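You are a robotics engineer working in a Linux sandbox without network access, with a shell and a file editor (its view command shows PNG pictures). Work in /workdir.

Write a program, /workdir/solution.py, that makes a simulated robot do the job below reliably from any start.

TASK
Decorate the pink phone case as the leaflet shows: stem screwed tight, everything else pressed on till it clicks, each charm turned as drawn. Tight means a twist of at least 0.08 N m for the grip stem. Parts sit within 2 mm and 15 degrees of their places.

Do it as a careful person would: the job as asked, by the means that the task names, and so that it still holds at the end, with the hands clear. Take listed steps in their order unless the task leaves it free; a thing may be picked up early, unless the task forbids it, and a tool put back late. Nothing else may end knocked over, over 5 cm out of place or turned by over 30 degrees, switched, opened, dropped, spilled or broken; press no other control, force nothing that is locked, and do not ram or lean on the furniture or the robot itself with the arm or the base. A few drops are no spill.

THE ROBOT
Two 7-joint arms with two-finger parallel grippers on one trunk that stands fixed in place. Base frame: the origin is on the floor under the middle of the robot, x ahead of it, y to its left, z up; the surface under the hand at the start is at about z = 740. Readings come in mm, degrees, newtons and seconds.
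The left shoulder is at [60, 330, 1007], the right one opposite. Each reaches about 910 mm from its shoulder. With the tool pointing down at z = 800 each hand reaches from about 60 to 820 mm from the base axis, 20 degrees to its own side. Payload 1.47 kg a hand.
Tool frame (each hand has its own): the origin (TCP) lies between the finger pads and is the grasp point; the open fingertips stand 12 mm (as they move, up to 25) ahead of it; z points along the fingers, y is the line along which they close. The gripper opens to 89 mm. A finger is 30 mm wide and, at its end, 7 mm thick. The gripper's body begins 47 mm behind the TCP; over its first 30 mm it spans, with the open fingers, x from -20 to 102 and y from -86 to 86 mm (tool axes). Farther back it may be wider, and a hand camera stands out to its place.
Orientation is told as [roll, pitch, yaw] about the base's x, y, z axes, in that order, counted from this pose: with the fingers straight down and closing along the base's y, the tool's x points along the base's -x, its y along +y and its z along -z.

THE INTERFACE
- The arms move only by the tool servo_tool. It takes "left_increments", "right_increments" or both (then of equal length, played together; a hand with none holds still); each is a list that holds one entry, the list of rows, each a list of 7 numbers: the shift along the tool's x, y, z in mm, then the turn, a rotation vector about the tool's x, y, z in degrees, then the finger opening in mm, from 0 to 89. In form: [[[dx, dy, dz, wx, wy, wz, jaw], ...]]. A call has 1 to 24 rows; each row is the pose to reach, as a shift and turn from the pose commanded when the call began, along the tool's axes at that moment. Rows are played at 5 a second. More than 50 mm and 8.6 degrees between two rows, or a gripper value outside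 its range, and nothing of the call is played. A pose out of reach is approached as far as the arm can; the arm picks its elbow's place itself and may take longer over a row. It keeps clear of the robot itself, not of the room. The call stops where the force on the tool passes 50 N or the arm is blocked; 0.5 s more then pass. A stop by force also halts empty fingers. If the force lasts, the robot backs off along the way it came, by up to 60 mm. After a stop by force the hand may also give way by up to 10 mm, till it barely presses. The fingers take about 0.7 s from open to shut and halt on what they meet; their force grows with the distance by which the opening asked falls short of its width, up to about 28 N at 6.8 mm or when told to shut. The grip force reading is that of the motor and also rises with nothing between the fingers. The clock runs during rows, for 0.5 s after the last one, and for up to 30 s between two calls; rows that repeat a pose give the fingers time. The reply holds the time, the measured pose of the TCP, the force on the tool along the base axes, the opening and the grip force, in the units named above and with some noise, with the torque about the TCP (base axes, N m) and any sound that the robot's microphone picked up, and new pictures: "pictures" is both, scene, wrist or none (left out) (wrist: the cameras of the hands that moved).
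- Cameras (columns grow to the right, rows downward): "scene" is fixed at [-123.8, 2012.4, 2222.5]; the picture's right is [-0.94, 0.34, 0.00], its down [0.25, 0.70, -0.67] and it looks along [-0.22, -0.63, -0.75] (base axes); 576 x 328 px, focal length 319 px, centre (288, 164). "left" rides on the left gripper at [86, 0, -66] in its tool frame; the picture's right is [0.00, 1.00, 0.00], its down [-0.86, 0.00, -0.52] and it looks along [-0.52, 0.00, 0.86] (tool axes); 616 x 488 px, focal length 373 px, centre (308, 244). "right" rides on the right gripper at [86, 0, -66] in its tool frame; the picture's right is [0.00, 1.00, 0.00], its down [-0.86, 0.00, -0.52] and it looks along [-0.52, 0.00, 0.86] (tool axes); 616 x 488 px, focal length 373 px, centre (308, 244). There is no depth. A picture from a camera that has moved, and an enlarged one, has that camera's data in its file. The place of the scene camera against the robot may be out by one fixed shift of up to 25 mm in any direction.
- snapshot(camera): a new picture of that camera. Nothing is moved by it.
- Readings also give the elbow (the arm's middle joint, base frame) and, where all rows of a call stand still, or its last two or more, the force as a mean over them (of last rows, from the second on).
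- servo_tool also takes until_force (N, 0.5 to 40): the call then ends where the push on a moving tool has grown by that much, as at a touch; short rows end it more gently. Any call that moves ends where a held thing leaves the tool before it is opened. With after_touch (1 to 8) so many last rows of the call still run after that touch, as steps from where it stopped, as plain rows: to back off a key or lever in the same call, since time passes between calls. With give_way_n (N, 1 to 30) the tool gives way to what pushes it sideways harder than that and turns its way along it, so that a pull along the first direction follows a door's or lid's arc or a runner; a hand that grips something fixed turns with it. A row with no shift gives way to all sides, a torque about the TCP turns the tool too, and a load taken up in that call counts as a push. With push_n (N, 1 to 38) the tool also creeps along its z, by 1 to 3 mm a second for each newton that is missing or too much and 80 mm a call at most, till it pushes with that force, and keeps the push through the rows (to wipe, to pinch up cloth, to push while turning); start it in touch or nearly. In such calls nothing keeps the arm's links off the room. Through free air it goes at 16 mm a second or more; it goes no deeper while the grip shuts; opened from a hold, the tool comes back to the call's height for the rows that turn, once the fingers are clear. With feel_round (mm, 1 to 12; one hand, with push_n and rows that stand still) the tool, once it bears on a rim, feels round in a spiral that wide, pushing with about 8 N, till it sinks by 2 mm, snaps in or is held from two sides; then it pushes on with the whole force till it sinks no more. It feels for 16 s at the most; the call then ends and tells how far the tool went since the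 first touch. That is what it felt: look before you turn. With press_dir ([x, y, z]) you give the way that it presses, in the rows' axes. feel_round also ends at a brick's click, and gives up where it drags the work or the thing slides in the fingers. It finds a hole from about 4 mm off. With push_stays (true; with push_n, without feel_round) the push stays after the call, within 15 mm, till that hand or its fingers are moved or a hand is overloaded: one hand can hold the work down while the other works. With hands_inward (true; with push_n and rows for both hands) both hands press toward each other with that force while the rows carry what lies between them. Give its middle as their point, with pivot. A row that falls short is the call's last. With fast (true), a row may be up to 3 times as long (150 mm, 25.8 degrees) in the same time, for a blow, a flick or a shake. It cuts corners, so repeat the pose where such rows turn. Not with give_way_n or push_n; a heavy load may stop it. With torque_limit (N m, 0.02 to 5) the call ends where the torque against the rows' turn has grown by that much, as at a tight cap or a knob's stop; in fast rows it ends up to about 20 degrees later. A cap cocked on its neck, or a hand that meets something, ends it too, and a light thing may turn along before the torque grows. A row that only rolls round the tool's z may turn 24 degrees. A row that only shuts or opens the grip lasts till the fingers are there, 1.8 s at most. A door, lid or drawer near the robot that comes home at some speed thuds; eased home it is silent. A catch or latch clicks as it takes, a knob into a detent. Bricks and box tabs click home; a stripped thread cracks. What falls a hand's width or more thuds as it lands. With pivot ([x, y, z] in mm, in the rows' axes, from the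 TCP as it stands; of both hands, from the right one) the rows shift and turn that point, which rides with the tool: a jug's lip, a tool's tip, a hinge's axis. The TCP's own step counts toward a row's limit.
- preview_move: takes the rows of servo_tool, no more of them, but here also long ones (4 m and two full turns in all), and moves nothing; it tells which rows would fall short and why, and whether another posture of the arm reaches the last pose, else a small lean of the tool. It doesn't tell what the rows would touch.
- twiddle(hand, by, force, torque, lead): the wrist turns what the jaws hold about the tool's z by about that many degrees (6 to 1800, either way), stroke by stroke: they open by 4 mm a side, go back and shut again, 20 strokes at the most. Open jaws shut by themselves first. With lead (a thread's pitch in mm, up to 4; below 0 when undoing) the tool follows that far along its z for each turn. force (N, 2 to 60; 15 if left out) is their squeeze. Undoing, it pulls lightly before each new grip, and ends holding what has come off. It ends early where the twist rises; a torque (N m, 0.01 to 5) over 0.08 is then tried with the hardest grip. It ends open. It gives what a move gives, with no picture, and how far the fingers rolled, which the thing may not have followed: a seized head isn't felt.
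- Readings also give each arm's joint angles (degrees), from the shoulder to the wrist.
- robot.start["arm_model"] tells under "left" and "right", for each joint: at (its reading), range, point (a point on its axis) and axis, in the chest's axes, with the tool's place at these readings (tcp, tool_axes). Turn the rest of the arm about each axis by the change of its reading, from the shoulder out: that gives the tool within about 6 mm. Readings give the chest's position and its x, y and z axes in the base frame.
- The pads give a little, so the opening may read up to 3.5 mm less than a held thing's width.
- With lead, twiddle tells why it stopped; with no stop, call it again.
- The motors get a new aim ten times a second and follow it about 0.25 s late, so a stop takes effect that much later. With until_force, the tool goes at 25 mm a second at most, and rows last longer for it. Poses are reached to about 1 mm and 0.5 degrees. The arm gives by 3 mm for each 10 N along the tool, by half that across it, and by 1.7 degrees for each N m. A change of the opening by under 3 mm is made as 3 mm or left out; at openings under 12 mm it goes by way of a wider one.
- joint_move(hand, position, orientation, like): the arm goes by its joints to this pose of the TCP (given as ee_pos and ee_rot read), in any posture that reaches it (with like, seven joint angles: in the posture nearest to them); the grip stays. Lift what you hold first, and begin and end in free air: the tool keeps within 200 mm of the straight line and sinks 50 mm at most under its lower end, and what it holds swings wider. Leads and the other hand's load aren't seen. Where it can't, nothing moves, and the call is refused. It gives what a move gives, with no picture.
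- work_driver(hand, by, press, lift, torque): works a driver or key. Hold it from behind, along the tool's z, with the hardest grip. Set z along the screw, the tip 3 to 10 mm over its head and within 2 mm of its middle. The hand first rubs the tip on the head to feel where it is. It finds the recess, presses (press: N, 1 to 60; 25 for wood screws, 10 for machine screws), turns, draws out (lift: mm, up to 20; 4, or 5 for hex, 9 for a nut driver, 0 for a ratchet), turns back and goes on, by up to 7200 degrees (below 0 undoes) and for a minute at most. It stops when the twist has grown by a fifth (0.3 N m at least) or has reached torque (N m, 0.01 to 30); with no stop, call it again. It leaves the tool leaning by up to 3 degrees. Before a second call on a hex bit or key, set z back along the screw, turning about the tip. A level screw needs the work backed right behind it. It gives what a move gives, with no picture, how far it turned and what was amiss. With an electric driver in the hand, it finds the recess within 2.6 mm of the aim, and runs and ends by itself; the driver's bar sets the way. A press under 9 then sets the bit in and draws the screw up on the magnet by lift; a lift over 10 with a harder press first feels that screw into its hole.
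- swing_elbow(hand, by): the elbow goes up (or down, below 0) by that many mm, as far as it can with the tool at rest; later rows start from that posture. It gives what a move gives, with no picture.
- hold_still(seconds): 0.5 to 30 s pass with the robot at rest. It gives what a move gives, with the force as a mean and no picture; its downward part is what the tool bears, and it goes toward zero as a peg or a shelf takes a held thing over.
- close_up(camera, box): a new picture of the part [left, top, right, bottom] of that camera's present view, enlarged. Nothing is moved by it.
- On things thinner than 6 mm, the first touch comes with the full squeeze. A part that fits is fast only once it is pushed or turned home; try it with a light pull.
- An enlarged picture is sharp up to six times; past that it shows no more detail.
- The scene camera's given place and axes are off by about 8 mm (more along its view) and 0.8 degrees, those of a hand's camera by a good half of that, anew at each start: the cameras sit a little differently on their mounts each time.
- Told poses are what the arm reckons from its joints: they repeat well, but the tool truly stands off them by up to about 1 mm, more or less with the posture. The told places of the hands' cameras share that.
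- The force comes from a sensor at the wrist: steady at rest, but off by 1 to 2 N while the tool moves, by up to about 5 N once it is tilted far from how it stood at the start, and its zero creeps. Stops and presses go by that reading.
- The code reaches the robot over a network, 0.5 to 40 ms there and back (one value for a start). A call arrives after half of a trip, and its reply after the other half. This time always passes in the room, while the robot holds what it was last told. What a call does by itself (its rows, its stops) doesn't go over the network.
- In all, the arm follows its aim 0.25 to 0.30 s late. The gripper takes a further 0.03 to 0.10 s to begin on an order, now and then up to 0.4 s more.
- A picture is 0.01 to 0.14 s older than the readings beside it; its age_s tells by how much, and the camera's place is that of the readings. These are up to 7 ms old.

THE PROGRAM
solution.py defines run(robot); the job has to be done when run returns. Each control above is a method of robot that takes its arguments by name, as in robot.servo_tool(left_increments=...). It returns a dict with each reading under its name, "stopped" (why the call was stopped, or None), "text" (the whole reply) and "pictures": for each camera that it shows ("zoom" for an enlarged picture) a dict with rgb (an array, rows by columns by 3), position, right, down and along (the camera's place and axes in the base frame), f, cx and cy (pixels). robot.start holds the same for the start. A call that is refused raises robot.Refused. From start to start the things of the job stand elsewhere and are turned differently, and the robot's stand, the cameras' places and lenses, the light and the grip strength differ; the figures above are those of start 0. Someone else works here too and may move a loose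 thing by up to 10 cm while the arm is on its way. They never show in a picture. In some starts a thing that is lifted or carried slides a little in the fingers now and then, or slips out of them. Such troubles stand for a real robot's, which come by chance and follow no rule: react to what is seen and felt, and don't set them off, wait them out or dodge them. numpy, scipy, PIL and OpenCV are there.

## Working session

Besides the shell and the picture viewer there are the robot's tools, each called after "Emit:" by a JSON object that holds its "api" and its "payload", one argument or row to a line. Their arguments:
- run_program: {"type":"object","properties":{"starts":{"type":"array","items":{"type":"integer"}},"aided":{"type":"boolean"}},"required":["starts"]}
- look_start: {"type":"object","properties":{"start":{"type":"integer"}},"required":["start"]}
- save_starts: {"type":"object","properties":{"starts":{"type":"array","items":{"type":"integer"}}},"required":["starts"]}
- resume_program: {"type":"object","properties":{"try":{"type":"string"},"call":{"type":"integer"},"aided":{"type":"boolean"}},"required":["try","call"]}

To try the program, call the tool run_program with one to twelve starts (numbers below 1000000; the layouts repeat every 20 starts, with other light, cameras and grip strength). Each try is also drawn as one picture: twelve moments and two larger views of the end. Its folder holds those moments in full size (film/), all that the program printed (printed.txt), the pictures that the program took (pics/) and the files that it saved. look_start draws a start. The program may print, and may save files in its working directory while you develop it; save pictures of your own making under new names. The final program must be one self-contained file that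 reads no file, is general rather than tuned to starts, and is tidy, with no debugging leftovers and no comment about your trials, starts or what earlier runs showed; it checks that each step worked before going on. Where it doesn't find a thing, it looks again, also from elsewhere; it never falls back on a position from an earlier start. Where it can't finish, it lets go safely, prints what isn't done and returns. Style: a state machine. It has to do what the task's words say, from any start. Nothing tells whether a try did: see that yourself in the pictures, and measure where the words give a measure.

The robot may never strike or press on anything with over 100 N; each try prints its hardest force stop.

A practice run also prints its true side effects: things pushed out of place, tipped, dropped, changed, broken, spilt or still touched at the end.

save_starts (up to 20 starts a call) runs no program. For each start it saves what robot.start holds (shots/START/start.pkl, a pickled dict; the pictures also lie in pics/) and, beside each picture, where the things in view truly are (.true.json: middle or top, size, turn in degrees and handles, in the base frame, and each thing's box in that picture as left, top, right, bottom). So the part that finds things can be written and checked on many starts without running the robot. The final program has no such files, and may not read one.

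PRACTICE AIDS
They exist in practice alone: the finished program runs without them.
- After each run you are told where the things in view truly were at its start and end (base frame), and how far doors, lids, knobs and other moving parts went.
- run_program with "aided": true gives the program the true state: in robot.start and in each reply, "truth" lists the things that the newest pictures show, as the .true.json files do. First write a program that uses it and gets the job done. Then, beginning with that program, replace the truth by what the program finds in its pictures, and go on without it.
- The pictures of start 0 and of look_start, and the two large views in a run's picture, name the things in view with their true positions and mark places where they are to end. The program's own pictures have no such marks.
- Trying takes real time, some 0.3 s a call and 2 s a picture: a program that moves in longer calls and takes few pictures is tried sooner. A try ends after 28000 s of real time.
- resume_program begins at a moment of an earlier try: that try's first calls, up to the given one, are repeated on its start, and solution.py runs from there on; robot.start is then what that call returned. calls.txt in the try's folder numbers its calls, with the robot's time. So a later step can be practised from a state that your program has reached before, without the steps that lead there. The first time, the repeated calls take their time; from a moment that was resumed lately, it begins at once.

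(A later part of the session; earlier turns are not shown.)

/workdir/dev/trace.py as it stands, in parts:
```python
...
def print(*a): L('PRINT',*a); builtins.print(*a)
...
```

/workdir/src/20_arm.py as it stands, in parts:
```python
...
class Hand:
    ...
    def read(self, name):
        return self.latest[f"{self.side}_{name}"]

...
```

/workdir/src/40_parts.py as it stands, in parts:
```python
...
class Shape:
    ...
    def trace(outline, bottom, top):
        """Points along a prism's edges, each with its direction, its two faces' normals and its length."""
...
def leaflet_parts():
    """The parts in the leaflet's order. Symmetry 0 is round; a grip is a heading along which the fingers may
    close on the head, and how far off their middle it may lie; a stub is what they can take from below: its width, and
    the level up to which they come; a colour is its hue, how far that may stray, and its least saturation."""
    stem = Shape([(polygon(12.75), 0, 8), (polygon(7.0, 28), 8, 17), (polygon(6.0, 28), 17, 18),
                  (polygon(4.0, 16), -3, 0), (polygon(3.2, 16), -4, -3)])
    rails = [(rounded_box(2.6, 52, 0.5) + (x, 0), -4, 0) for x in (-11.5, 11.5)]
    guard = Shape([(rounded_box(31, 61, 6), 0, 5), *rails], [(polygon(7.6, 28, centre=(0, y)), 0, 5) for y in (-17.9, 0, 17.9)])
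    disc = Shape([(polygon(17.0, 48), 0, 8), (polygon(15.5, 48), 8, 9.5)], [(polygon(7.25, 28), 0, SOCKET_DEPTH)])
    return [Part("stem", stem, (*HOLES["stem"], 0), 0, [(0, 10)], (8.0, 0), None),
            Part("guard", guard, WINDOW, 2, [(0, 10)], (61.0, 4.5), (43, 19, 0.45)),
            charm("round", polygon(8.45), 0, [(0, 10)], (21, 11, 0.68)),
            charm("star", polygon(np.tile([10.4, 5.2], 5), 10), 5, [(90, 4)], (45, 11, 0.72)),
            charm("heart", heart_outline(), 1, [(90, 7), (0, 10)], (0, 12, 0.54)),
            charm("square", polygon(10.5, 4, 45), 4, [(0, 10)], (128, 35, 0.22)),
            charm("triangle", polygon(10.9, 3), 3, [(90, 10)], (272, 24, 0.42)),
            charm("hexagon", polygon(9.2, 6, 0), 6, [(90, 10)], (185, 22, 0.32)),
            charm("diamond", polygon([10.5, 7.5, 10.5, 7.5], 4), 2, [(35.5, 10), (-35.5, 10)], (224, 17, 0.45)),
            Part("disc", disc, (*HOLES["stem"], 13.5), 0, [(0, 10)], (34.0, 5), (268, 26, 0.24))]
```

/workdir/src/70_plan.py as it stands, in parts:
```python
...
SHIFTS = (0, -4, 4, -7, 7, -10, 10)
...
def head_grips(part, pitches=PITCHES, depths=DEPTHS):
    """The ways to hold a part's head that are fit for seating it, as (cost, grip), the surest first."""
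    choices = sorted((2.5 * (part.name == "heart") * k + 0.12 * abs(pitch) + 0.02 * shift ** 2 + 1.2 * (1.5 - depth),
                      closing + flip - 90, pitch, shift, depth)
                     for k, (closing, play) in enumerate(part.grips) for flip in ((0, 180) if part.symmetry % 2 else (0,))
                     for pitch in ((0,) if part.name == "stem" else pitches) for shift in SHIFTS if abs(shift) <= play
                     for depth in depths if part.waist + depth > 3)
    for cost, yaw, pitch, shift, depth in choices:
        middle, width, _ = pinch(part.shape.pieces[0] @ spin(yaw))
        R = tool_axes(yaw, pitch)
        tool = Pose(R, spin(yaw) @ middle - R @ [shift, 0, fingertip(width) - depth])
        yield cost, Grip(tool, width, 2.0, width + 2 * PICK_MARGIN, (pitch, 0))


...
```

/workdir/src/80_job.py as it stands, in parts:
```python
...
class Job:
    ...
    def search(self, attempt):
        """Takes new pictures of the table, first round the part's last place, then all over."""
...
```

```bash
cd /workdir; python dev/sum.py 048 | grep -v DROPPED | grep -E '####|!!|\*\*|star' | cut -c1-200; awk '/== find star/{f=1} /== find heart/{f=0} f' runs/048_start116/trace.txt | grep -E -B3 'did not close|plan|fit inspect|see_source' | grep -v -E '^--|== ' | grep -E 'fit|plan|PRINT|gap [0-3]' | cut -c1-190 | sed -n 6,60p
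```

```text
##### 048_start111
217.1 guard: T0 l(gaug,0,0,-0) !!stopped in row 8 (left hand): the held thing left the tool; the commanded pose is now the measured one RECOVER
452.2 star: T179 l(hand,15,180,-1) HAND_OVER =>z771 y126 T0
1163.6 diamond: T179 l(hand,0,180,0) HAND_OVER **thud !!the fingers did not close on it as planned RECOVER
1329.2 diamond: T39 l(gaug,36,30,-11) **thud **thud **thud **thud =>z771 y-89 T0
1422.0 disc: T70 T0 l(gaug,0,0,0) =>z787 y-115 T0 FINISH !!The case is decorated.
##### 048_start114
642.5 star: T87 l(set_,-73,72,-3) SET_DOWN
699.9 star: T0 l(gaug,90,0,-0) =>z771 y126 T0
1419.1 disc: T179 r(hand,90,180,0) !!the fingers did not close on it as planned RECOVER
1449.9 disc: T179 l(hand,90,180,0) HAND_OVER =>z787 y-1 T0 FINISH !!The case is decorated.
##### 048_start115
368.5 round: T92 r(set_,177,92,-0) !!it is no longer where it was RECOVER
412.4 round: T93 l(set_,175,94,0) !!it is no longer where it was RECOVER
575.0 star: T179 r(hand,60,180,-0) HAND_OVER =>z771 y125 T0
1336.1 disc: T179 l(hand,90,180,0) HAND_OVER =>z787 y-147 T0 FINISH !!The case is decorated.
##### 048_start116
562.8 star: T26 l(gaug,90,10,-0) !!the fingers did not close on it as planned RECOVER
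588.2 star: T26 l(gaug,-90,10,0) !!the fingers did not close on it as planned RECOVER
616.3 star: T26 l(gaug,90,16,-5) !!the fingers did not close on it as planned RECOVER
642.0 star: T26 r(gaug,90,5,-4) !!the fingers did not close on it as planned RECOVER
671.8 star: T25 l(set_,-50,26,10) SET_DOWN
720.6 star: T27 r(gaug,90,10,-0) !!the fingers did not close on it as planned RECOVER
750.8 star: T26 l(gaug,-90,5,4) =>z771 y54 T0
1340.2 disc: T179 r(hand,90,180,0) HAND_OVER =>z787 y-62 T0 FINISH !!The case is decorated.
##### 048_start119
484.7 star: T90 l(set_,-125,90,-1) SET_DOWN
528.8 star: T26 l(gaug,90,10,-0) !!the fingers did not close on it as planned RECOVER
569.2 star: T27 l(gaug,-90,16,5) !!the fingers did not close on it as planned RECOVER
603.9 star: T179 r(hand,15,180,-1) !!stopped in row 6 (right hand): the held thing left the tool; the commanded pose is now the measured one RECOVER
643.9 star: T27 l(gaug,90,10,-0) !!stopped in row 12 (left hand): the held thing left the tool; the commanded pose is now the measured one RECOVER
679.8 star: T179 r(hand,45,180,-1) HAND_OVER =>z771 y-163 T0
1657.4 disc: T0 l(gaug,0,0,0) =>z787 y-107 T0 FINISH !!The case is decorated.
##### 048_start124
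590.6 star: T179 l(hand,30,180,7) !!stopped in row 6 (left hand): the held thing left the tool; the commanded pose is now the measured one RECOVER
637.4 star: T21 l(gaug,-90,5,4) =>z771 y126 T0
1047.8 triangle: T40 l(set_,-60,41,-10) !!stopped in row 4 (left hand): the held thing left the tool; the commanded pose is now the measured one RECOVER
1357.4 diamond: T90 l(set_,-145,90,-2) !!stopped in row 7 (left hand): the held thing left the tool; the commanded pose is now the measured one RECOVER
1556.0 disc: T0 l(gaug,0,0,4) =>z787 y-144 T0 FINISH !!The case is decorated.
 569.7  plan left (gaug,90,10,-0) w 18.8 pick [552. 101.   1.] put [573. 236.   1.] cpu 0.9
 574.2    #316 l [611.7 109.4 802.1] w100 E28 F [-1.  -0.2 -0.1] gap 26.5
 574.2  fit see_source [611.16 126.39 744.34] tilt 26.5 yaw 61.5 score 52 out 0.76 amiss 0.01 err [ 0.  -0.3  0.2] T28
 576.2    #318 l [610.9 117.  773. ] w101 E30 F [-1.  -0.3  0. ] gap 26.5
 577.5    #319 l [610.5 117.7 772.9] w101 E30 F [-1.  -0.4  0.3] gap 0.0
 577.5 PRINT star: the fingers did not close on it as planned
 593.1  fit inspect [608.62 129.75 743.9 ] tilt 26.7 yaw 58.8 score 129 out 0.82 amiss 0.01 err [ 0.4 -0.  -0.2] T28
 593.1  plan left (gaug,-90,10,0) w 18.8 pick [544. 279.   1.] put [573.  56.   1.] cpu 0.8
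 600.1    #330 l [607.9 111.7 801.5] w278 E-49 F [-1.  -0.2  0. ] gap 26.5
 601.0    #331 l [607.7 111.7 801.4] w278 E-49 F [-0.9 -0.2  0. ] gap 26.5
 601.0  fit see_source [609.41 130.08 744.33] tilt 26.7 yaw 58.6 score 62 out 0.79 amiss 0.01 err [-0.5 -0.4 -0.3] T28
 603.0    #333 l [608.  120.7 772.4] w278 E-51 F [-1.1 -0.3  0. ] gap 26.5
 603.9    #334 l [608.  120.7 772.6] w278 E-51 F [-1.1 -0.2  0.1] gap 26.5
 605.5    #335 l [608.  120.6 772.7] w279 E-51 F [-1.2 -0.4  0.3] gap 0.0
 605.5 PRINT star: the fingers did not close on it as planned
 621.2  fit inspect [616.52 136.24 742.93] tilt 26.6 yaw 19.0 score 114 out 0.83 amiss 0.01 err [ 0.5  0.2 -0.9] T27
 621.2  plan left (gaug,90,16,-5) w 18.8 pick [444. 134.   0.] put [560. 242.   1.] cpu 0.6
 627.6    #346 l [594.3 130.  799.9] w133 E84 F [-0.9 -0.1 -0.1] gap 26.8
 627.6  fit see_source [615.62 135.86 744.33] tilt 26.6 yaw 96.6 score 52 out 0.74 amiss 0.01 err [-0.4 -0.1  0.5] T27
 629.6    #348 l [604.  130.2 771.5] w135 E88 F [-0.7 -0.1  0. ] gap 26.8
 631.0    #349 l [604.  130.3 772.7] w134 E88 F [-0.8 -0.7  2.1] gap 12.4
 631.0 PRINT star: the fingers did not close on it as planned
 647.0  fit inspect [615.33 139.02 743.49] tilt 26.9 yaw 53.8 score 114 out 0.80 amiss 0.01 err [ 0.4  1.  -0.3] T27
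 647.0  plan right (gaug,90,5,-4) w 18.8 pick [567. 270.   1.] put [584. 168.   1.] cpu 0.5
 656.9    #363 r [610.4 112.  798.3] w270 E-36 F [ 0.2 -0.8  0.9] gap 26.8
 656.9  fit see_source [615.97 138.19 744.33] tilt 26.8 yaw -86.0 score 52 out 0.81 amiss 0.01 err [-0.1 -0.1  0.2] T27
 658.9    #365 r [613.9 126.4 772.5] w270 E-34 F [ 0.2 -0.3  0.8] gap 26.8
 659.8    #366 r [613.8 126.3 772.5] w270 E-35 F [-0.1 -0.6  1. ] gap 26.8
 660.8    #367 r [614.1 126.3 772.9] w270 E-35 F [ 0.  -0.6  0.8] gap 0.0 stopped in row 3 (right hand): the held thing left the tool; the commanded pose is now the measured one
 660.8 PRINT star: the fingers did not close on it as planned
 676.8  fit inspect [645.55 136.98 743.79] tilt 25.7 yaw 48.5 score 100 out 0.80 amiss 0.01 err [-0.4  0.1 -0.3] T27
 676.8  plan left (set_,-50,26,10) w 20.3 pick [546. 288.   1.] put [421. 286.   1.] cpu 12.6
 695.3    #378 l [648.8 129.7 800.7] w280 E-51 F [-0.8 -0.3 -0.2] gap 28.8
 696.5    #379 l [647.1 127.5 798.2] w288 E-55 F [-0.8 -0.3 -0.1] gap 28.8
 696.5  fit see_source [645.93 137.59 744.33] tilt 26.0 yaw 49.1 score 42 out 0.67 amiss 0.04 err [-0.1 -0.4  0.5] T27
 730.9  fit inspect [407.72 -19.24 743.25] tilt 27.1 yaw 21.6 score 123 out 0.81 amiss 0.02 err [-0.7 -0.3 -0.9] T27
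 730.9  plan right (gaug,90,10,-0) w 18.8 pick [468. 133.   1.] put [558. 166.   1.] cpu 0.9
 737.1    #400 r [426.5 -16.9 800.8] w132 E-2 F [-0.2 -0.4  0.5] gap 26.8
 737.1  fit see_source [408.71 -19.38 744.33] tilt 27.1 yaw 161.3 score 49 out 0.71 amiss 0.01 err [ 0.3 -0.4  0.2] T27
 739.1    #402 r [418.3 -18.6 772.5] w132 E-3 F [ 0.1 -0.3  0.8] gap 26.8
 740.6    #403 r [418.3 -18.8 772.7] w133 E-3 F [ 0.  -0.3  1. ] gap 0.0
 740.6 PRINT star: the fingers did not close on it as planned
 756.7  fit inspect [398.91 -11.49 743.85] tilt 26.0 yaw 50.1 score 124 out 0.82 amiss 0.01 err [-0.2  0.4 -0.2] T27
 756.7  plan left (gaug,-90,5,4) w 18.8 pick [507. 202.   1.] put [591. 114.   1.] cpu 0.9
 767.0    #417 l [410.9 -22.8 801.8] w202 E60 F [-1.3 -0.3 -0.1] gap 26.5
 767.9    #418 l [412.  -23.1 801.9] w202 E60 F [-1.2 -0.5 -0.2] gap 26.5
 767.9  fit see_source [398.72 -11.36 744.35] tilt 26.1 yaw -19.8 score 30 out 0.70 amiss 0.01 err [ 0.6  0.2 -0.2] T27
```

```bash
cd /workdir; cat > tmp/gs.py <<'E'
exec(open('/workdir/dev/lib.py').read())
import collections
R=collections.defaultdict(list)
for f in sorted(glob.glob('runs/0[2-9]*/trace.txt')):
    if f<'runs/028': continue
    ls=open(f).read().split('\n')
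    for i,l in enumerate(ls):
        m=re.search(r'plan \w+ \((gaug|set_|hand),(\S+?),(\S+?),(\S+?)\) w (\S+)',l)
        if not m or '== pick' not in ls[i+1]: continue
        part=ls[i+1].split()[-1]; src=None; last=None; res=None
        for x in ls[i+2:i+90]:
            if 'fit see_source' in x and src is None: src=x
            if 'PRINT' in x: res=x.split(': ',1)[1][:28]; break
            if '== find' in x or '== release' in x: res='ok'; break
        if not src or 'T' not in src.split()[-1] or 'DROPPED' in (res or '') or 'INJECT' in (res or ''): continue
        T=int(src.split('T')[-1]); res={'the fingers did not close on':'NOCLOSE'}.get(res,res)
        if res and res.startswith('stopped'): res='left'
        cls='0' if T<12 else '30' if T<60 else '90' if T<140 else '180'
        R[(part,cls,m[1])].append((res,int(m[3]),int(m[4])))
for k in sorted(R,key=lambda k:(k[1],k[2],k[0])):
    c=collections.Counter(r for r,_,_ in R[k]); print(k,dict(c), ' '.join('%s%d/%d'%('+' if r=='ok' else 'X',p,s) for r,p,s in R[k]) if k[1]=='30' and k[2]=='gaug' and len(c)>1 else '')
E
python tmp/gs.py
```

```text
('diamond', '0', 'gaug') {'ok': 30, 'left': 1} 
('disc', '0', 'gaug') {'ok': 26, 'the hand fell short of its g': 3, 'it is no longer where it was': 1} 
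('guard', '0', 'gaug') {'ok': 41, 'left': 4, 'it is no longer where it was': 3, 'NOCLOSE': 1} 
('heart', '0', 'gaug') {'ok': 25} 
('hexagon', '0', 'gaug') {'left': 2, 'ok': 22, 'the hand fell short of its g': 3} 
('round', '0', 'gaug') {'ok': 28, 'the hand fell short of its g': 3} 
('square', '0', 'gaug') {'ok': 21, 'the hand fell short of its g': 3, 'left': 1, 'it does not go into its seat': 1, 'it has slid too far in the f': 1} 
('star', '0', 'gaug') {'ok': 27, 'left': 3} 
('stem', '0', 'gaug') {'ok': 33, 'it is not in the fingers as ': 1, 'the hand fell short of its g': 3} 
('triangle', '0', 'gaug') {'ok': 36, 'left': 1} 
('disc', '0', 'set_') {'ok': 1} 
('guard', '0', 'set_') {'ok': 4} 
('round', '0', 'set_') {'ok': 1} 
('square', '0', 'set_') {'NOCLOSE': 1} 
('stem', '0', 'set_') {'ok': 3} 
('diamond', '180', 'hand') {'NOCLOSE': 1, 'ok': 1} 
('disc', '180', 'hand') {'ok': 4, 'NOCLOSE': 1} 
('guard', '180', 'hand') {'NOCLOSE': 9, 'ok': 6, 'it is no longer where it was': 1} 
('heart', '180', 'hand') {'ok': 5} 
('round', '180', 'hand') {'ok': 2, 'left': 1} 
('square', '180', 'hand') {'ok': 1} 
('star', '180', 'hand') {'ok': 4, 'left': 2} 
('stem', '180', 'hand') {'left': 1, 'ok': 9} 
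('triangle', '180', 'hand') {'ok': 1} 
('guard', '180', 'set_') {'ok': 60, 'it is no longer where it was': 1, 'left': 2, 'the fingers met something on': 1} 
('diamond', '30', 'gaug') {'ok': 5} 
('guard', '30', 'gaug') {'ok': 1} 
('heart', '30', 'gaug') {'ok': 9, 'it is no longer where it was': 1} +5/7 +0/7 +0/7 +0/7 +5/7 +0/7 X0/4 +0/7 +0/7 +0/7
('hexagon', '30', 'gaug') {'ok': 9} 
('round', '30', 'gaug') {'ok': 4, 'it is no longer where it was': 1} +0/-7 X0/10 +5/10 +0/-7 +0/7
('square', '30', 'gaug') {'ok': 10, 'it has slid too far in the f': 3, 'the fingers met something on': 6} +5/-7 +0/10 +0/7 +0/-7 +0/-7 +0/-7 X0/-7 X0/7 X0/-7 X5/-7 X0/7 X0/-7 X0/7 X0/7 X0/-7 +5/-7 +0/-7 +0/-10 +0/-7
('star', '30', 'gaug') {'ok': 5, 'NOCLOSE': 7, 'left': 1} +10/4 +10/-4 +10/0 X10/0 X10/0 X16/-5 X5/-4 X10/0 +5/4 X10/0 X16/5 X10/0 +5/4
('stem', '30', 'gaug') {'ok': 2} 
('diamond', '30', 'set_') {'ok': 1} 
('guard', '30', 'set_') {'ok': 1} 
('heart', '30', 'set_') {'ok': 2} 
('hexagon', '30', 'set_') {'ok': 3} 
('square', '30', 'set_') {'the fingers met something on': 1, 'ok': 2} 
('star', '30', 'set_') {'ok': 2} 
('stem', '30', 'set_') {'ok': 1} 
('triangle', '30', 'set_') {'ok': 7, 'left': 1} 
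('diamond', '90', 'set_') {'ok': 5, 'left': 1} 
('heart', '90', 'set_') {'ok': 1} 
('hexagon', '90', 'set_') {'ok': 3} 
('round', '90', 'set_') {'ok': 3, 'it is no longer where it was': 2} 
('square', '90', 'set_') {'ok': 2} 
('star', '90', 'set_') {'ok': 3} 
('stem', '90', 'set_') {'ok': 10} 
('triangle', '90', 'set_') {'ok': 8} 
```

```bash
cd /workdir; python - <<'E'
p='/workdir/src/70_plan.py'; s=open(p).read()
old=s[s.index("    choices = sorted((2.5"):s.index("    for cost, yaw, pitch, shift, depth in choices")]
new='''    choices = sorted((2.5 * (part.name == "heart") * k + 0.12 * abs(pitch) + 0.02 * shift ** 2 + 1.2 * (1.5 - depth),
                      closing + flip - 90, pitch, shift, depth)
                     for k, (closing, spread) in enumerate(part.grips) for flip in ((0, 180) if part.symmetry % 2 else (0,))
                     for pitch in ((0,) if part.name == "stem" else pitches) for shift in SHIFTS if abs(shift) + spread <= 10
                     for depth in depths if part.waist + depth - spread * abs(math.radians(pitch)) > 3)
'''
open(p,'w').write(s.replace(old,new))
p='/workdir/src/40_parts.py'; s=open(p).read()
import re
s=s.replace("[(90, 4)]","[(90, 6)]").replace("[(90, 7), (0, 10)]","[(90, 3), (0, 0)]").replace("[(0, 10)]","[(0, 0)]").replace("[(90, 10)]","[(90, 0)]").replace("[(35.5, 10), (-35.5, 10)]","[(35.5, 0), (-35.5, 0)]")
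s=s.replace("and how far off their middle it may lie;","and how far to the sides they touch it;")
open(p,'w').write(s)
E
tail -22 src/40_parts.py; cat tmp/mc.py | head -40
```

```text
    return Part(name, shape, (*HOLES[name], 0), symmetry, grips, (5.0, 0), colour)


def leaflet_parts():
    """The parts in the leaflet's order. Symmetry 0 is round; a grip is a heading along which the fingers may
    close on the head, and how far to the sides they touch it; a stub is what they can take from below: its width, and
    the level up to which they come; a colour is its hue, how far that may stray, and its least saturation."""
    stem = Shape([(polygon(12.75), 0, 8), (polygon(7.0, 28), 8, 17), (polygon(6.0, 28), 17, 18),
                  (polygon(4.0, 16), -3, 0), (polygon(3.2, 16), -4, -3)])
    rails = [(rounded_box(2.6, 52, 0.5) + (x, 0), -4, 0) for x in (-11.5, 11.5)]
    guard = Shape([(rounded_box(31, 61, 6), 0, 5), *rails], [(polygon(7.6, 28, centre=(0, y)), 0, 5) for y in (-17.9, 0, 17.9)])
    disc = Shape([(polygon(17.0, 48), 0, 8), (polygon(15.5, 48), 8, 9.5)], [(polygon(7.25, 28), 0, SOCKET_DEPTH)])
    return [Part("stem", stem, (*HOLES["stem"], 0), 0, [(0, 0)], (8.0, 0), None),
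            Part("guard", guard, WINDOW, 2, [(0, 0)], (61.0, 4.5), (43, 19, 0.45)),
            charm("round", polygon(8.45), 0, [(0, 0)], (21, 11, 0.68)),
            charm("star", polygon(np.tile([10.4, 5.2], 5), 10), 5, [(90, 6)], (45, 11, 0.72)),
            charm("heart", heart_outline(), 1, [(90, 3), (0, 0)], (0, 12, 0.54)),
            charm("square", polygon(10.5, 4, 45), 4, [(0, 0)], (128, 35, 0.22)),
            charm("triangle", polygon(10.9, 3), 3, [(90, 0)], (272, 24, 0.42)),
            charm("hexagon", polygon(9.2, 6, 0), 6, [(90, 0)], (185, 22, 0.32)),
            charm("diamond", polygon([10.5, 7.5, 10.5, 7.5], 4), 2, [(35.5, 0), (-35.5, 0)], (224, 17, 0.45)),
            Part("disc", disc, (*HOLES["stem"], 13.5), 0, [(0, 0)], (34.0, 5), (268, 26, 0.24))]
exec(open('/workdir/dev/lib.py').read())
from scipy.spatial import ConvexHull
class Rb:
    start=pickle.load(open('/workdir/shots/0/start.pkl','rb')); Refused=ValueError
J=Job(Rb)
def stable(part):
    pts=part.shape.corners; com=part.shape.bulk.mean(0); h=ConvexHull(pts); out=[]
    for eq,sim in zip(h.equations,h.simplices):
        n=eq[:3]; q=com-(n@com+eq[3])*n; A=pts[sim].T
        w=np.linalg.lstsq(np.vstack([A,np.ones(3)]),np.r_[q,1],rcond=None)[0]
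        if w.min()>-1e-6:
            t=angle_between(-n,UP); hh=-(n@com+eq[3])
            if not any(abs(t-a)<4 and abs(hh-b)<0.3 for a,b,_ in out): out.append((t,hh,swing(n,-UP)))
    return out
ST={p:stable(p) for p in J.parts}
rng=np.random.default_rng(int(sys.argv[1])); res={}
for it in range(int(sys.argv[2])):
    cx,cy=[(488,20),(588,-30),(638,70),(538,70)][rng.integers(4)]
    case=Pose(spin(-90),[cx,cy,769]); B=J.bench=Bench(case,J.parts)
    B.trays=[Block.box(Pose(spin(-90),[cx,cy+s*175,752]),TRAY_SIZE) for s in(1,-1)]
    k=rng.integers(10); part=J.part=J.parts[k]; B.seated=J.parts[:k]
    t,hh,R=ST[part][rng.integers(len(ST[part]))]
    R=spin(rng.uniform(0,360))@R; c=part.shape.corners@R.T; kind=['jigwall','traywall','ledge','case'][rng.integers(4)]; s=rng.choice([-1,1]); gap=rng.uniform(0,3)
    ext=(-s*c[:,1]).max(); ext2=(s*c[:,1]).max()
    if kind=='jigwall': p=[cx+rng.uniform(-70,70),cy+s*(60+gap+ext),740]
    elif kind=='traywall': p=[cx+rng.uniform(-60,60),cy+s*(130-gap-ext2),740]
    elif kind=='ledge':
        p=[cx+rng.uniform(-70,70),cy+s*(40.5+gap+ext),756]
        if abs(p[1]+(R@part.shape.middle)[1]-cy)>58: continue
    else: p=[cx+rng.uniform(-75,75),cy+rng.uniform(-33,33),769]
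    pose=Pose(R,np.array(p)-c[:,2].min()*UP)
    if kind=='case' and len(B.seated) and Room(B.blocks(without=part)[5:])(pose(part.shape.points))<0: continue
    B.poses={part:pose}; J.plan=None; J.tries=1; t0=time.time()
    try: J.decide()
    except Trouble: pass
    res.setdefault(kind,[]).append(J.plan is None)
    if J.plan is None: print('NONE',it,part.name,'T%.0f'%t,kind,'gap %.1f'%gap,(pose.p-case.p).round(),'%.0fs'%(time.time()-t0),flush=True)
print({k:(sum(v),len(v)) for k,v in res.items()})
```

```bash
cd /workdir && wc -l src/*.py && cat build.sh
```

```text
   10 src/00_head.py
   78 src/10_geom.py
  254 src/20_arm.py
  112 src/30_case.py
  125 src/40_parts.py
  217 src/50_fit.py
  205 src/60_bench.py
  167 src/70_plan.py
  547 src/80_job.py
 1715 total
#!/bin/bash
cd /workdir; cat src/*.py "$@" > solution.py; python -m py_compile solution.py && wc -l solution.py
```

```bash
cd /workdir && cat src/00_head.py src/10_geom.py src/20_arm.py
```

```text
import functools
import math
import re

import cv2
import numpy as np
from scipy.optimize import least_squares
from scipy.spatial.transform import Rotation


# ---------------------------------------------------------------- geometry

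UP = np.array([0.0, 0.0, 1.0])
TOOL_DOWN = np.diag([-1.0, 1.0, -1.0])


def unit(v):
    v = np.asarray(v, float)
    return v / np.maximum(np.linalg.norm(v, axis=-1, keepdims=True), 1e-9)


def turn(vector):
    """The rotation by a rotation vector in degrees."""
    return cv2.Rodrigues(np.radians(np.asarray(vector, float)))[0]


def turn_of(R):
    return Rotation.from_matrix(R).as_rotvec(degrees=True)


def spin(angle):
    c, s = math.cos(math.radians(angle)), math.sin(math.radians(angle))
    return np.array([[c, -s, 0.0], [s, c, 0.0], [0.0, 0.0, 1.0]])


def angle_between(a, b):
    return math.degrees(math.acos(min(1.0, max(-1.0, float(unit(a) @ unit(b))))))


def swing(a, b):
    """The shortest rotation that takes direction a to direction b."""
    axis = np.cross(a, b)
    if np.linalg.norm(axis) < 1e-7:
        axis = np.cross(a, [1.0, 0.0, 0.0] if abs(unit(a)[0]) < 0.9 else [0.0, 1.0, 0.0])
    return turn(unit(axis) * angle_between(a, b))


def heading(v):
    return math.degrees(math.atan2(v[1], v[0]))


def wrap(angle, period=360.0):
    return (angle + period / 2) % period - period / 2


def tool_axes(yaw, lean=0.0, roll=0.0):
    """Fingers down, turned by yaw; a positive lean raises the camera's side, and a roll one of the fingers."""
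    return spin(yaw) @ TOOL_DOWN @ turn([roll, lean, 0])


class Pose:
    """A rigid frame: axes R and origin p."""

    def __init__(self, R, p):
        self.R, self.p = np.array(R, float), np.array(p, float)

    def __matmul__(self, other):
        return Pose(self.R @ other.R, self.R @ other.p + self.p)

    def __call__(self, points):
        return np.asarray(points, float) @ self.R.T + self.p

    @property
    def inverse(self):
        return Pose(self.R.T, -self.R.T @ self.p)

    @property
    def tilt(self):
        return angle_between(self.R[:, 2], UP)

    def shifted(self, shift):
        return Pose(self.R, self.p + shift)

    def raised(self, height):
        return Pose(self.R, self.p + height * UP)

    def backed(self, distance):
        return Pose(self.R, self.p - distance * self.R[:, 2])
# ---------------------------------------------------------------- hands and cameras

CAMERA_MOUNT = Pose(np.array([[0, 1, 0], [-0.85622, 0, -0.51661], [-0.51661, 0, 0.85622]]).T, [86.4, 0, -66.1])
WIDE_OPEN = 89.0
UPPER_ARM, FOREARM, WRIST_OFFSET, WRIST = 297.0, 351.0, 76.0, 246.8
FOREARM_CRANK = math.radians(12.8)
ARM_LENGTH = 647.0


def fingertip(gap):
    """How far the fingertips stand ahead of the TCP at this opening."""
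    return float(np.interp(gap, [0, 12, 20, 30, 40, 60, 89], [24.2, 25.1, 25.2, 24.7, 23.9, 21.0, 12.2]))


class Trouble(Exception):
    """A step did not work out; the state machine decides what comes next."""


class View:
    """A picture with the pose of the tool that carried its camera."""

    def __init__(self, picture, tool, mount, gains=(1.0, 1.0, 1.0)):
        self.rgb = np.ascontiguousarray(picture["rgb"])
        self.gains = np.array(gains, np.float32)
        self.f = float(picture["f"])
        self.centre = np.array([picture["cx"] - 0.5, picture["cy"] - 0.5])
        self.size = np.array(self.rgb.shape[1::-1])
        self.tool = tool
        self.camera = tool @ mount
        self.blind = np.zeros(self.rgb.shape[:2], bool)

    def project(self, points, camera=None):
        camera = camera or self.camera
        local = (np.asarray(points, float) - camera.p) @ camera.R
        return self.centre + self.f * local[..., :2] / np.maximum(local[..., 2:], 1.0)

    def rays(self, pixels):
        flat = (np.asarray(pixels, float) - self.centre) / self.f
        return np.concatenate([flat, np.ones(flat.shape[:-1] + (1,))], -1) @ self.camera.R.T

    def on_level(self, pixels, z):
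        rays = self.rays(pixels)
        return self.camera.p + rays * (z - self.camera.p[2]) / np.minimum(rays[..., 2:], -0.02)

    def scale(self, point):
        """Pixels per mm at this point."""
        return self.f / max((np.asarray(point) - self.camera.p) @ self.camera.R[:, 2], 1.0)

    def shows(self, pixels, margin=0):
        return np.all((pixels >= margin) & (pixels <= self.size - 1 - margin), axis=-1)

    def colours(self, blur):
        """The picture, white-balanced and smoothed, from 0 to about 1."""
        return cv2.GaussianBlur(self.rgb * self.gains / 255, (0, 0), blur)

    def tones(self):
        """Each pixel's hue, saturation and value."""
        return np.moveaxis(cv2.cvtColor(self.colours(0.8), cv2.COLOR_RGB2HSV), -1, 0)

    def sample(self, image, points):
        """The image's values at a grid of points in the room."""
        pixels = self.project(points).astype(np.float32)
        return cv2.remap(image, pixels[..., 0], pixels[..., 1], cv2.INTER_LINEAR, borderMode=cv2.BORDER_REPLICATE)


class Hand:
    """One arm with its gripper and camera."""

    def __init__(self, robot, side, latest, sounds):
        self.robot, self.side, self.latest, self.sounds = robot, side, latest, sounds
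        self.sign = 1 if side == "left" else -1
        self.shoulder = np.array(robot.start["chest position"]) + robot.start["arm_model"][side]["point"][0]
        self.lens = robot.start["pictures"][side]
        self.mount, self.gains, self.case = CAMERA_MOUNT, np.ones(3), None
        self.jaw, self.command, self.weight = WIDE_OPEN, self.pose, 1
        self.held, self.parked = None, False

    def read(self, name):
        return self.latest[f"{self.side}_{name}"]

    def note(self, reply):
        self.latest.update({"stopped": None, **reply})
        self.sounds.update(re.findall(r"\w+", " ".join(re.findall(r"heard:(.*)", reply["text"]))))
        return reply

    @property
    def pose(self):
        R = Rotation.from_euler("xyz", self.read("ee_rot"), degrees=True).as_matrix()
        return Pose(R @ TOOL_DOWN, self.read("ee_pos"))

    @property
    def force(self):
        return np.array(self.read("contact_force"))

    @property
    def gap(self):
        return float(self.read("finger_gap"))

    @property
    def holding(self):
        return self.held is not None and self.gap > 2.5

    def posture(self, pose):
        """With the elbow up: the distance from shoulder to wrist, how far the last joint is wound (0 to 360),
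        and the sine of the wrist's bend."""
        along = pose.R[:, 2]
        forearm = arm = pose.p - WRIST * along - self.shoulder
        ahead = arm - (arm @ along) * along
        for _ in range(2):
            span = arm - math.copysign(WRIST_OFFSET, forearm @ ahead) * unit(forearm - (forearm @ along) * along)
            length = math.sqrt(span @ span)
            droop = FOREARM_CRANK + math.acos(min(1.0, (length ** 2 + FOREARM ** 2 - UPPER_ARM ** 2) / (2 * length * FOREARM)))
            forearm = math.cos(droop) * span / length + math.sin(droop) * unit(span * span[2] - length ** 2 * UP)
        x, y, _ = forearm @ pose.R
        return length, heading([-x, -y]) % 360, math.copysign(math.hypot(x, y), forearm @ ahead)

    def winding(self, pose):
        return self.posture(pose)[1]

    def reaches(self, pose):
        length, winding, bend = self.posture(pose)
        return 200 < length < ARM_LENGTH - 5 and 22 < winding < 338 and bend > 0.2

    def within_reach(self, pose):
        """The pose, drawn toward the shoulder if it would stretch the arm."""
        for _ in range(3):
            excess = self.posture(pose)[0] - ARM_LENGTH + 3
            if excess < 0.2:
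                break
            pose = pose.shifted(excess * unit((self.shoulder - pose([0, 0, -WRIST])) * [1, 1, 0]))
        return pose

    def play(self, rows, **options):
        """Plays rows of (shift, turn, opening) and returns the reply."""
        rows = [[float(x) for x in (*shift, *vector, jaw)] for shift, vector, jaw in rows]
        return self.note(self.robot.servo_tool(**{f"{self.side}_increments": [rows]}, pictures="none", **options))

    def track(self, afresh=False):
        """Draws the estimate of the commanded pose toward the reading, which scatters round it."""
        miss = self.pose.p - self.command.p
        self.weight = 1 if afresh or np.linalg.norm(miss) > 2.5 else min(self.weight + 1, 4)
        self.command = Pose(turn(turn_of(self.pose.R @ self.command.R.T) / self.weight) @ self.command.R,
                            self.command.p + miss / self.weight)

    def path(self, start, goal, step):
        """Poses from start to goal that turn the way round that the last joint allows."""
        leans, yaws = [], []
        for pose in (start, goal):
            lean = swing(-UP, pose.R[:, 2])
            about = heading(pose.p - self.shoulder) + self.winding(pose)
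            leans.append(turn_of(lean))
            yaws.append(about + wrap(heading(-(lean.T @ pose.R)[:, 0]) - about))
        angle = math.hypot(yaws[1] - yaws[0], np.linalg.norm(leans[1] - leans[0]))
        count = max(1, math.ceil(np.linalg.norm(goal.p - start.p) / step), math.ceil(angle / 7.5))
        poses = [Pose(turn(leans[0] + s * (leans[1] - leans[0])) @ tool_axes(yaws[0] + s * (yaws[1] - yaws[0])),
                      start.p + s * (goal.p - start.p)) for s in np.arange(1, count + 1) / count]
        return [self.within_reach(pose) for pose in poses]

    def follow(self, poses, **options):
        """Goes through the poses. Returns why it was stopped, or None."""
        for first in range(0, len(poses), 23):
            leg, back = poses[first:first + 23], self.command.inverse
            rows = [(back(pose.p), turn_of(back.R @ pose.R), self.jaw) for pose in leg]
            reply = self.play(rows + rows[-1:], **options)
            stopped = reply["stopped"] or ("out of reach" in reply["text"] and "the arm fell short")
            if stopped and "row's line" in stopped:
                way = unit(leg[-1].p - self.command.p)
                self.command = Pose(self.command.R, self.command.p + way * (way @ (self.pose.p - self.command.p)))
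            else:
                self.command = leg[-1]
                if stopped or np.linalg.norm(self.force) < 4:
                    self.track(afresh=bool(stopped))
            if stopped:
                return stopped
        return None

    def move(self, goal, step=40.0, **options):
        return self.follow(self.path(self.command, goal, step), **options)

    def settle(self, goal, within=0.55):
        """Takes out what is left of the way to the goal."""
        for _ in range(3):
            if np.linalg.norm(self.pose.p - goal.p) < within or self.move(goal):
                break

    def joint_move(self, pose, like):
        orientation = Rotation.from_matrix(pose.R @ TOOL_DOWN).as_euler("xyz", degrees=True)
        self.note(self.robot.joint_move(hand=self.side, position=pose.p.tolist(), orientation=orientation.tolist(), like=like))
        self.track(afresh=True)

    def relax(self):
        """Makes the tool's present pose the commanded one, which ends any push. Bends back an overstretched elbow."""
        like = list(self.read("joint angles"))
        like[3] = 55 if like[3] < 20 else like[3]
        self.joint_move(self.pose, like)

    def straighten(self, pose):
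        """Goes to a pose high in free air, with the elbow straight up."""
        bearing, winding = heading(pose.p - self.shoulder), self.winding(pose)
        self.joint_move(pose, [-self.sign * bearing, -15, 0, 120, 0, 75, self.sign * (winding - 180)])

    def touch(self, goal):
        """Goes slowly to the goal. Tells whether it met something on the way."""
        return "row's line" in (self.move(goal, 1.2, until_force=3) or "")

    def press(self, force):
        """Presses straight down; the aim leans toward the shoulder, as the arm gives outward under load."""
        way = 0.5 * unit((self.shoulder - self.pose.p) * [1, 1, 0]) - UP
        if not self.move(self.command.shifted(min(force + 3, 30) * way), 1.47, until_force=force):
            self.relax()

    def push(self, force, turns=(0,) * 4, **options):
        """Keeps up a downward push while the tool turns by these angles about its z."""
        down = self.command.R.T @ -UP
        self.play([((0, 0, 0), (0, 0, angle), self.jaw) for angle in turns], push_n=force, press_dir=down.tolist(), **options)
        self.relax()

    def raise_elbow(self):
        """Keeps the elbow from swinging out into the room."""
        sideways = unit(np.cross(UP, self.pose([0, 0, -WRIST]) - self.shoulder))
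        if abs(sideways @ (self.read("elbow") - self.shoulder)) > 65:
            self.note(self.robot.swing_elbow(hand=self.side, by=200))
            self.track()

    def set_jaw(self, jaw):
        self.jaw = jaw
        return self.play([((0, 0, 0), (0, 0, 0), jaw)] * 3)

    def let_go(self, margin):
        self.held = None
        self.set_jaw(min(self.gap + 2 * margin, WIDE_OPEN))

    def withdraw(self, distance=12.0, height=28.0):
        """Backs off along the fingers, then rises. Returns why it was stopped, or None."""
        return (self.move(self.command.backed(distance), distance / 4, until_force=5)
                or self.move(self.command.raised(height), 10, until_force=8))

    def look(self):
        picture = self.note(self.robot.snapshot(camera=self.side))["pictures"][self.side]
        return View(picture, self.pose, self.mount, self.gains)

    def look_at(self, point, radius):
        """An enlarged picture of what lies within the radius of the point."""
        whole = View(self.lens, self.pose, self.mount)
        half = np.minimum(max(radius * whole.scale(point), 41) * whole.size / whole.size[1], whole.size / 2)
        centre = np.clip(whole.project(point), half, whole.size - half)
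        box = [int(round(x)) for x in (*(centre - half), *(centre + half))]
        picture = self.note(self.robot.close_up(camera=self.side, box=box))["pictures"]["zoom"]
        return View(picture, self.pose, self.mount, self.gains)

    def viewpoint(self, point, R, distance, below=-6.0, right=0.0):
        """The tool pose with axes R whose camera sees the point so many degrees below and right of its axis."""
        ray = self.mount.R @ unit([math.tan(math.radians(right)), math.tan(math.radians(below)), 1])
        return Pose(R, point - R @ (self.mount.p + distance * ray))
```

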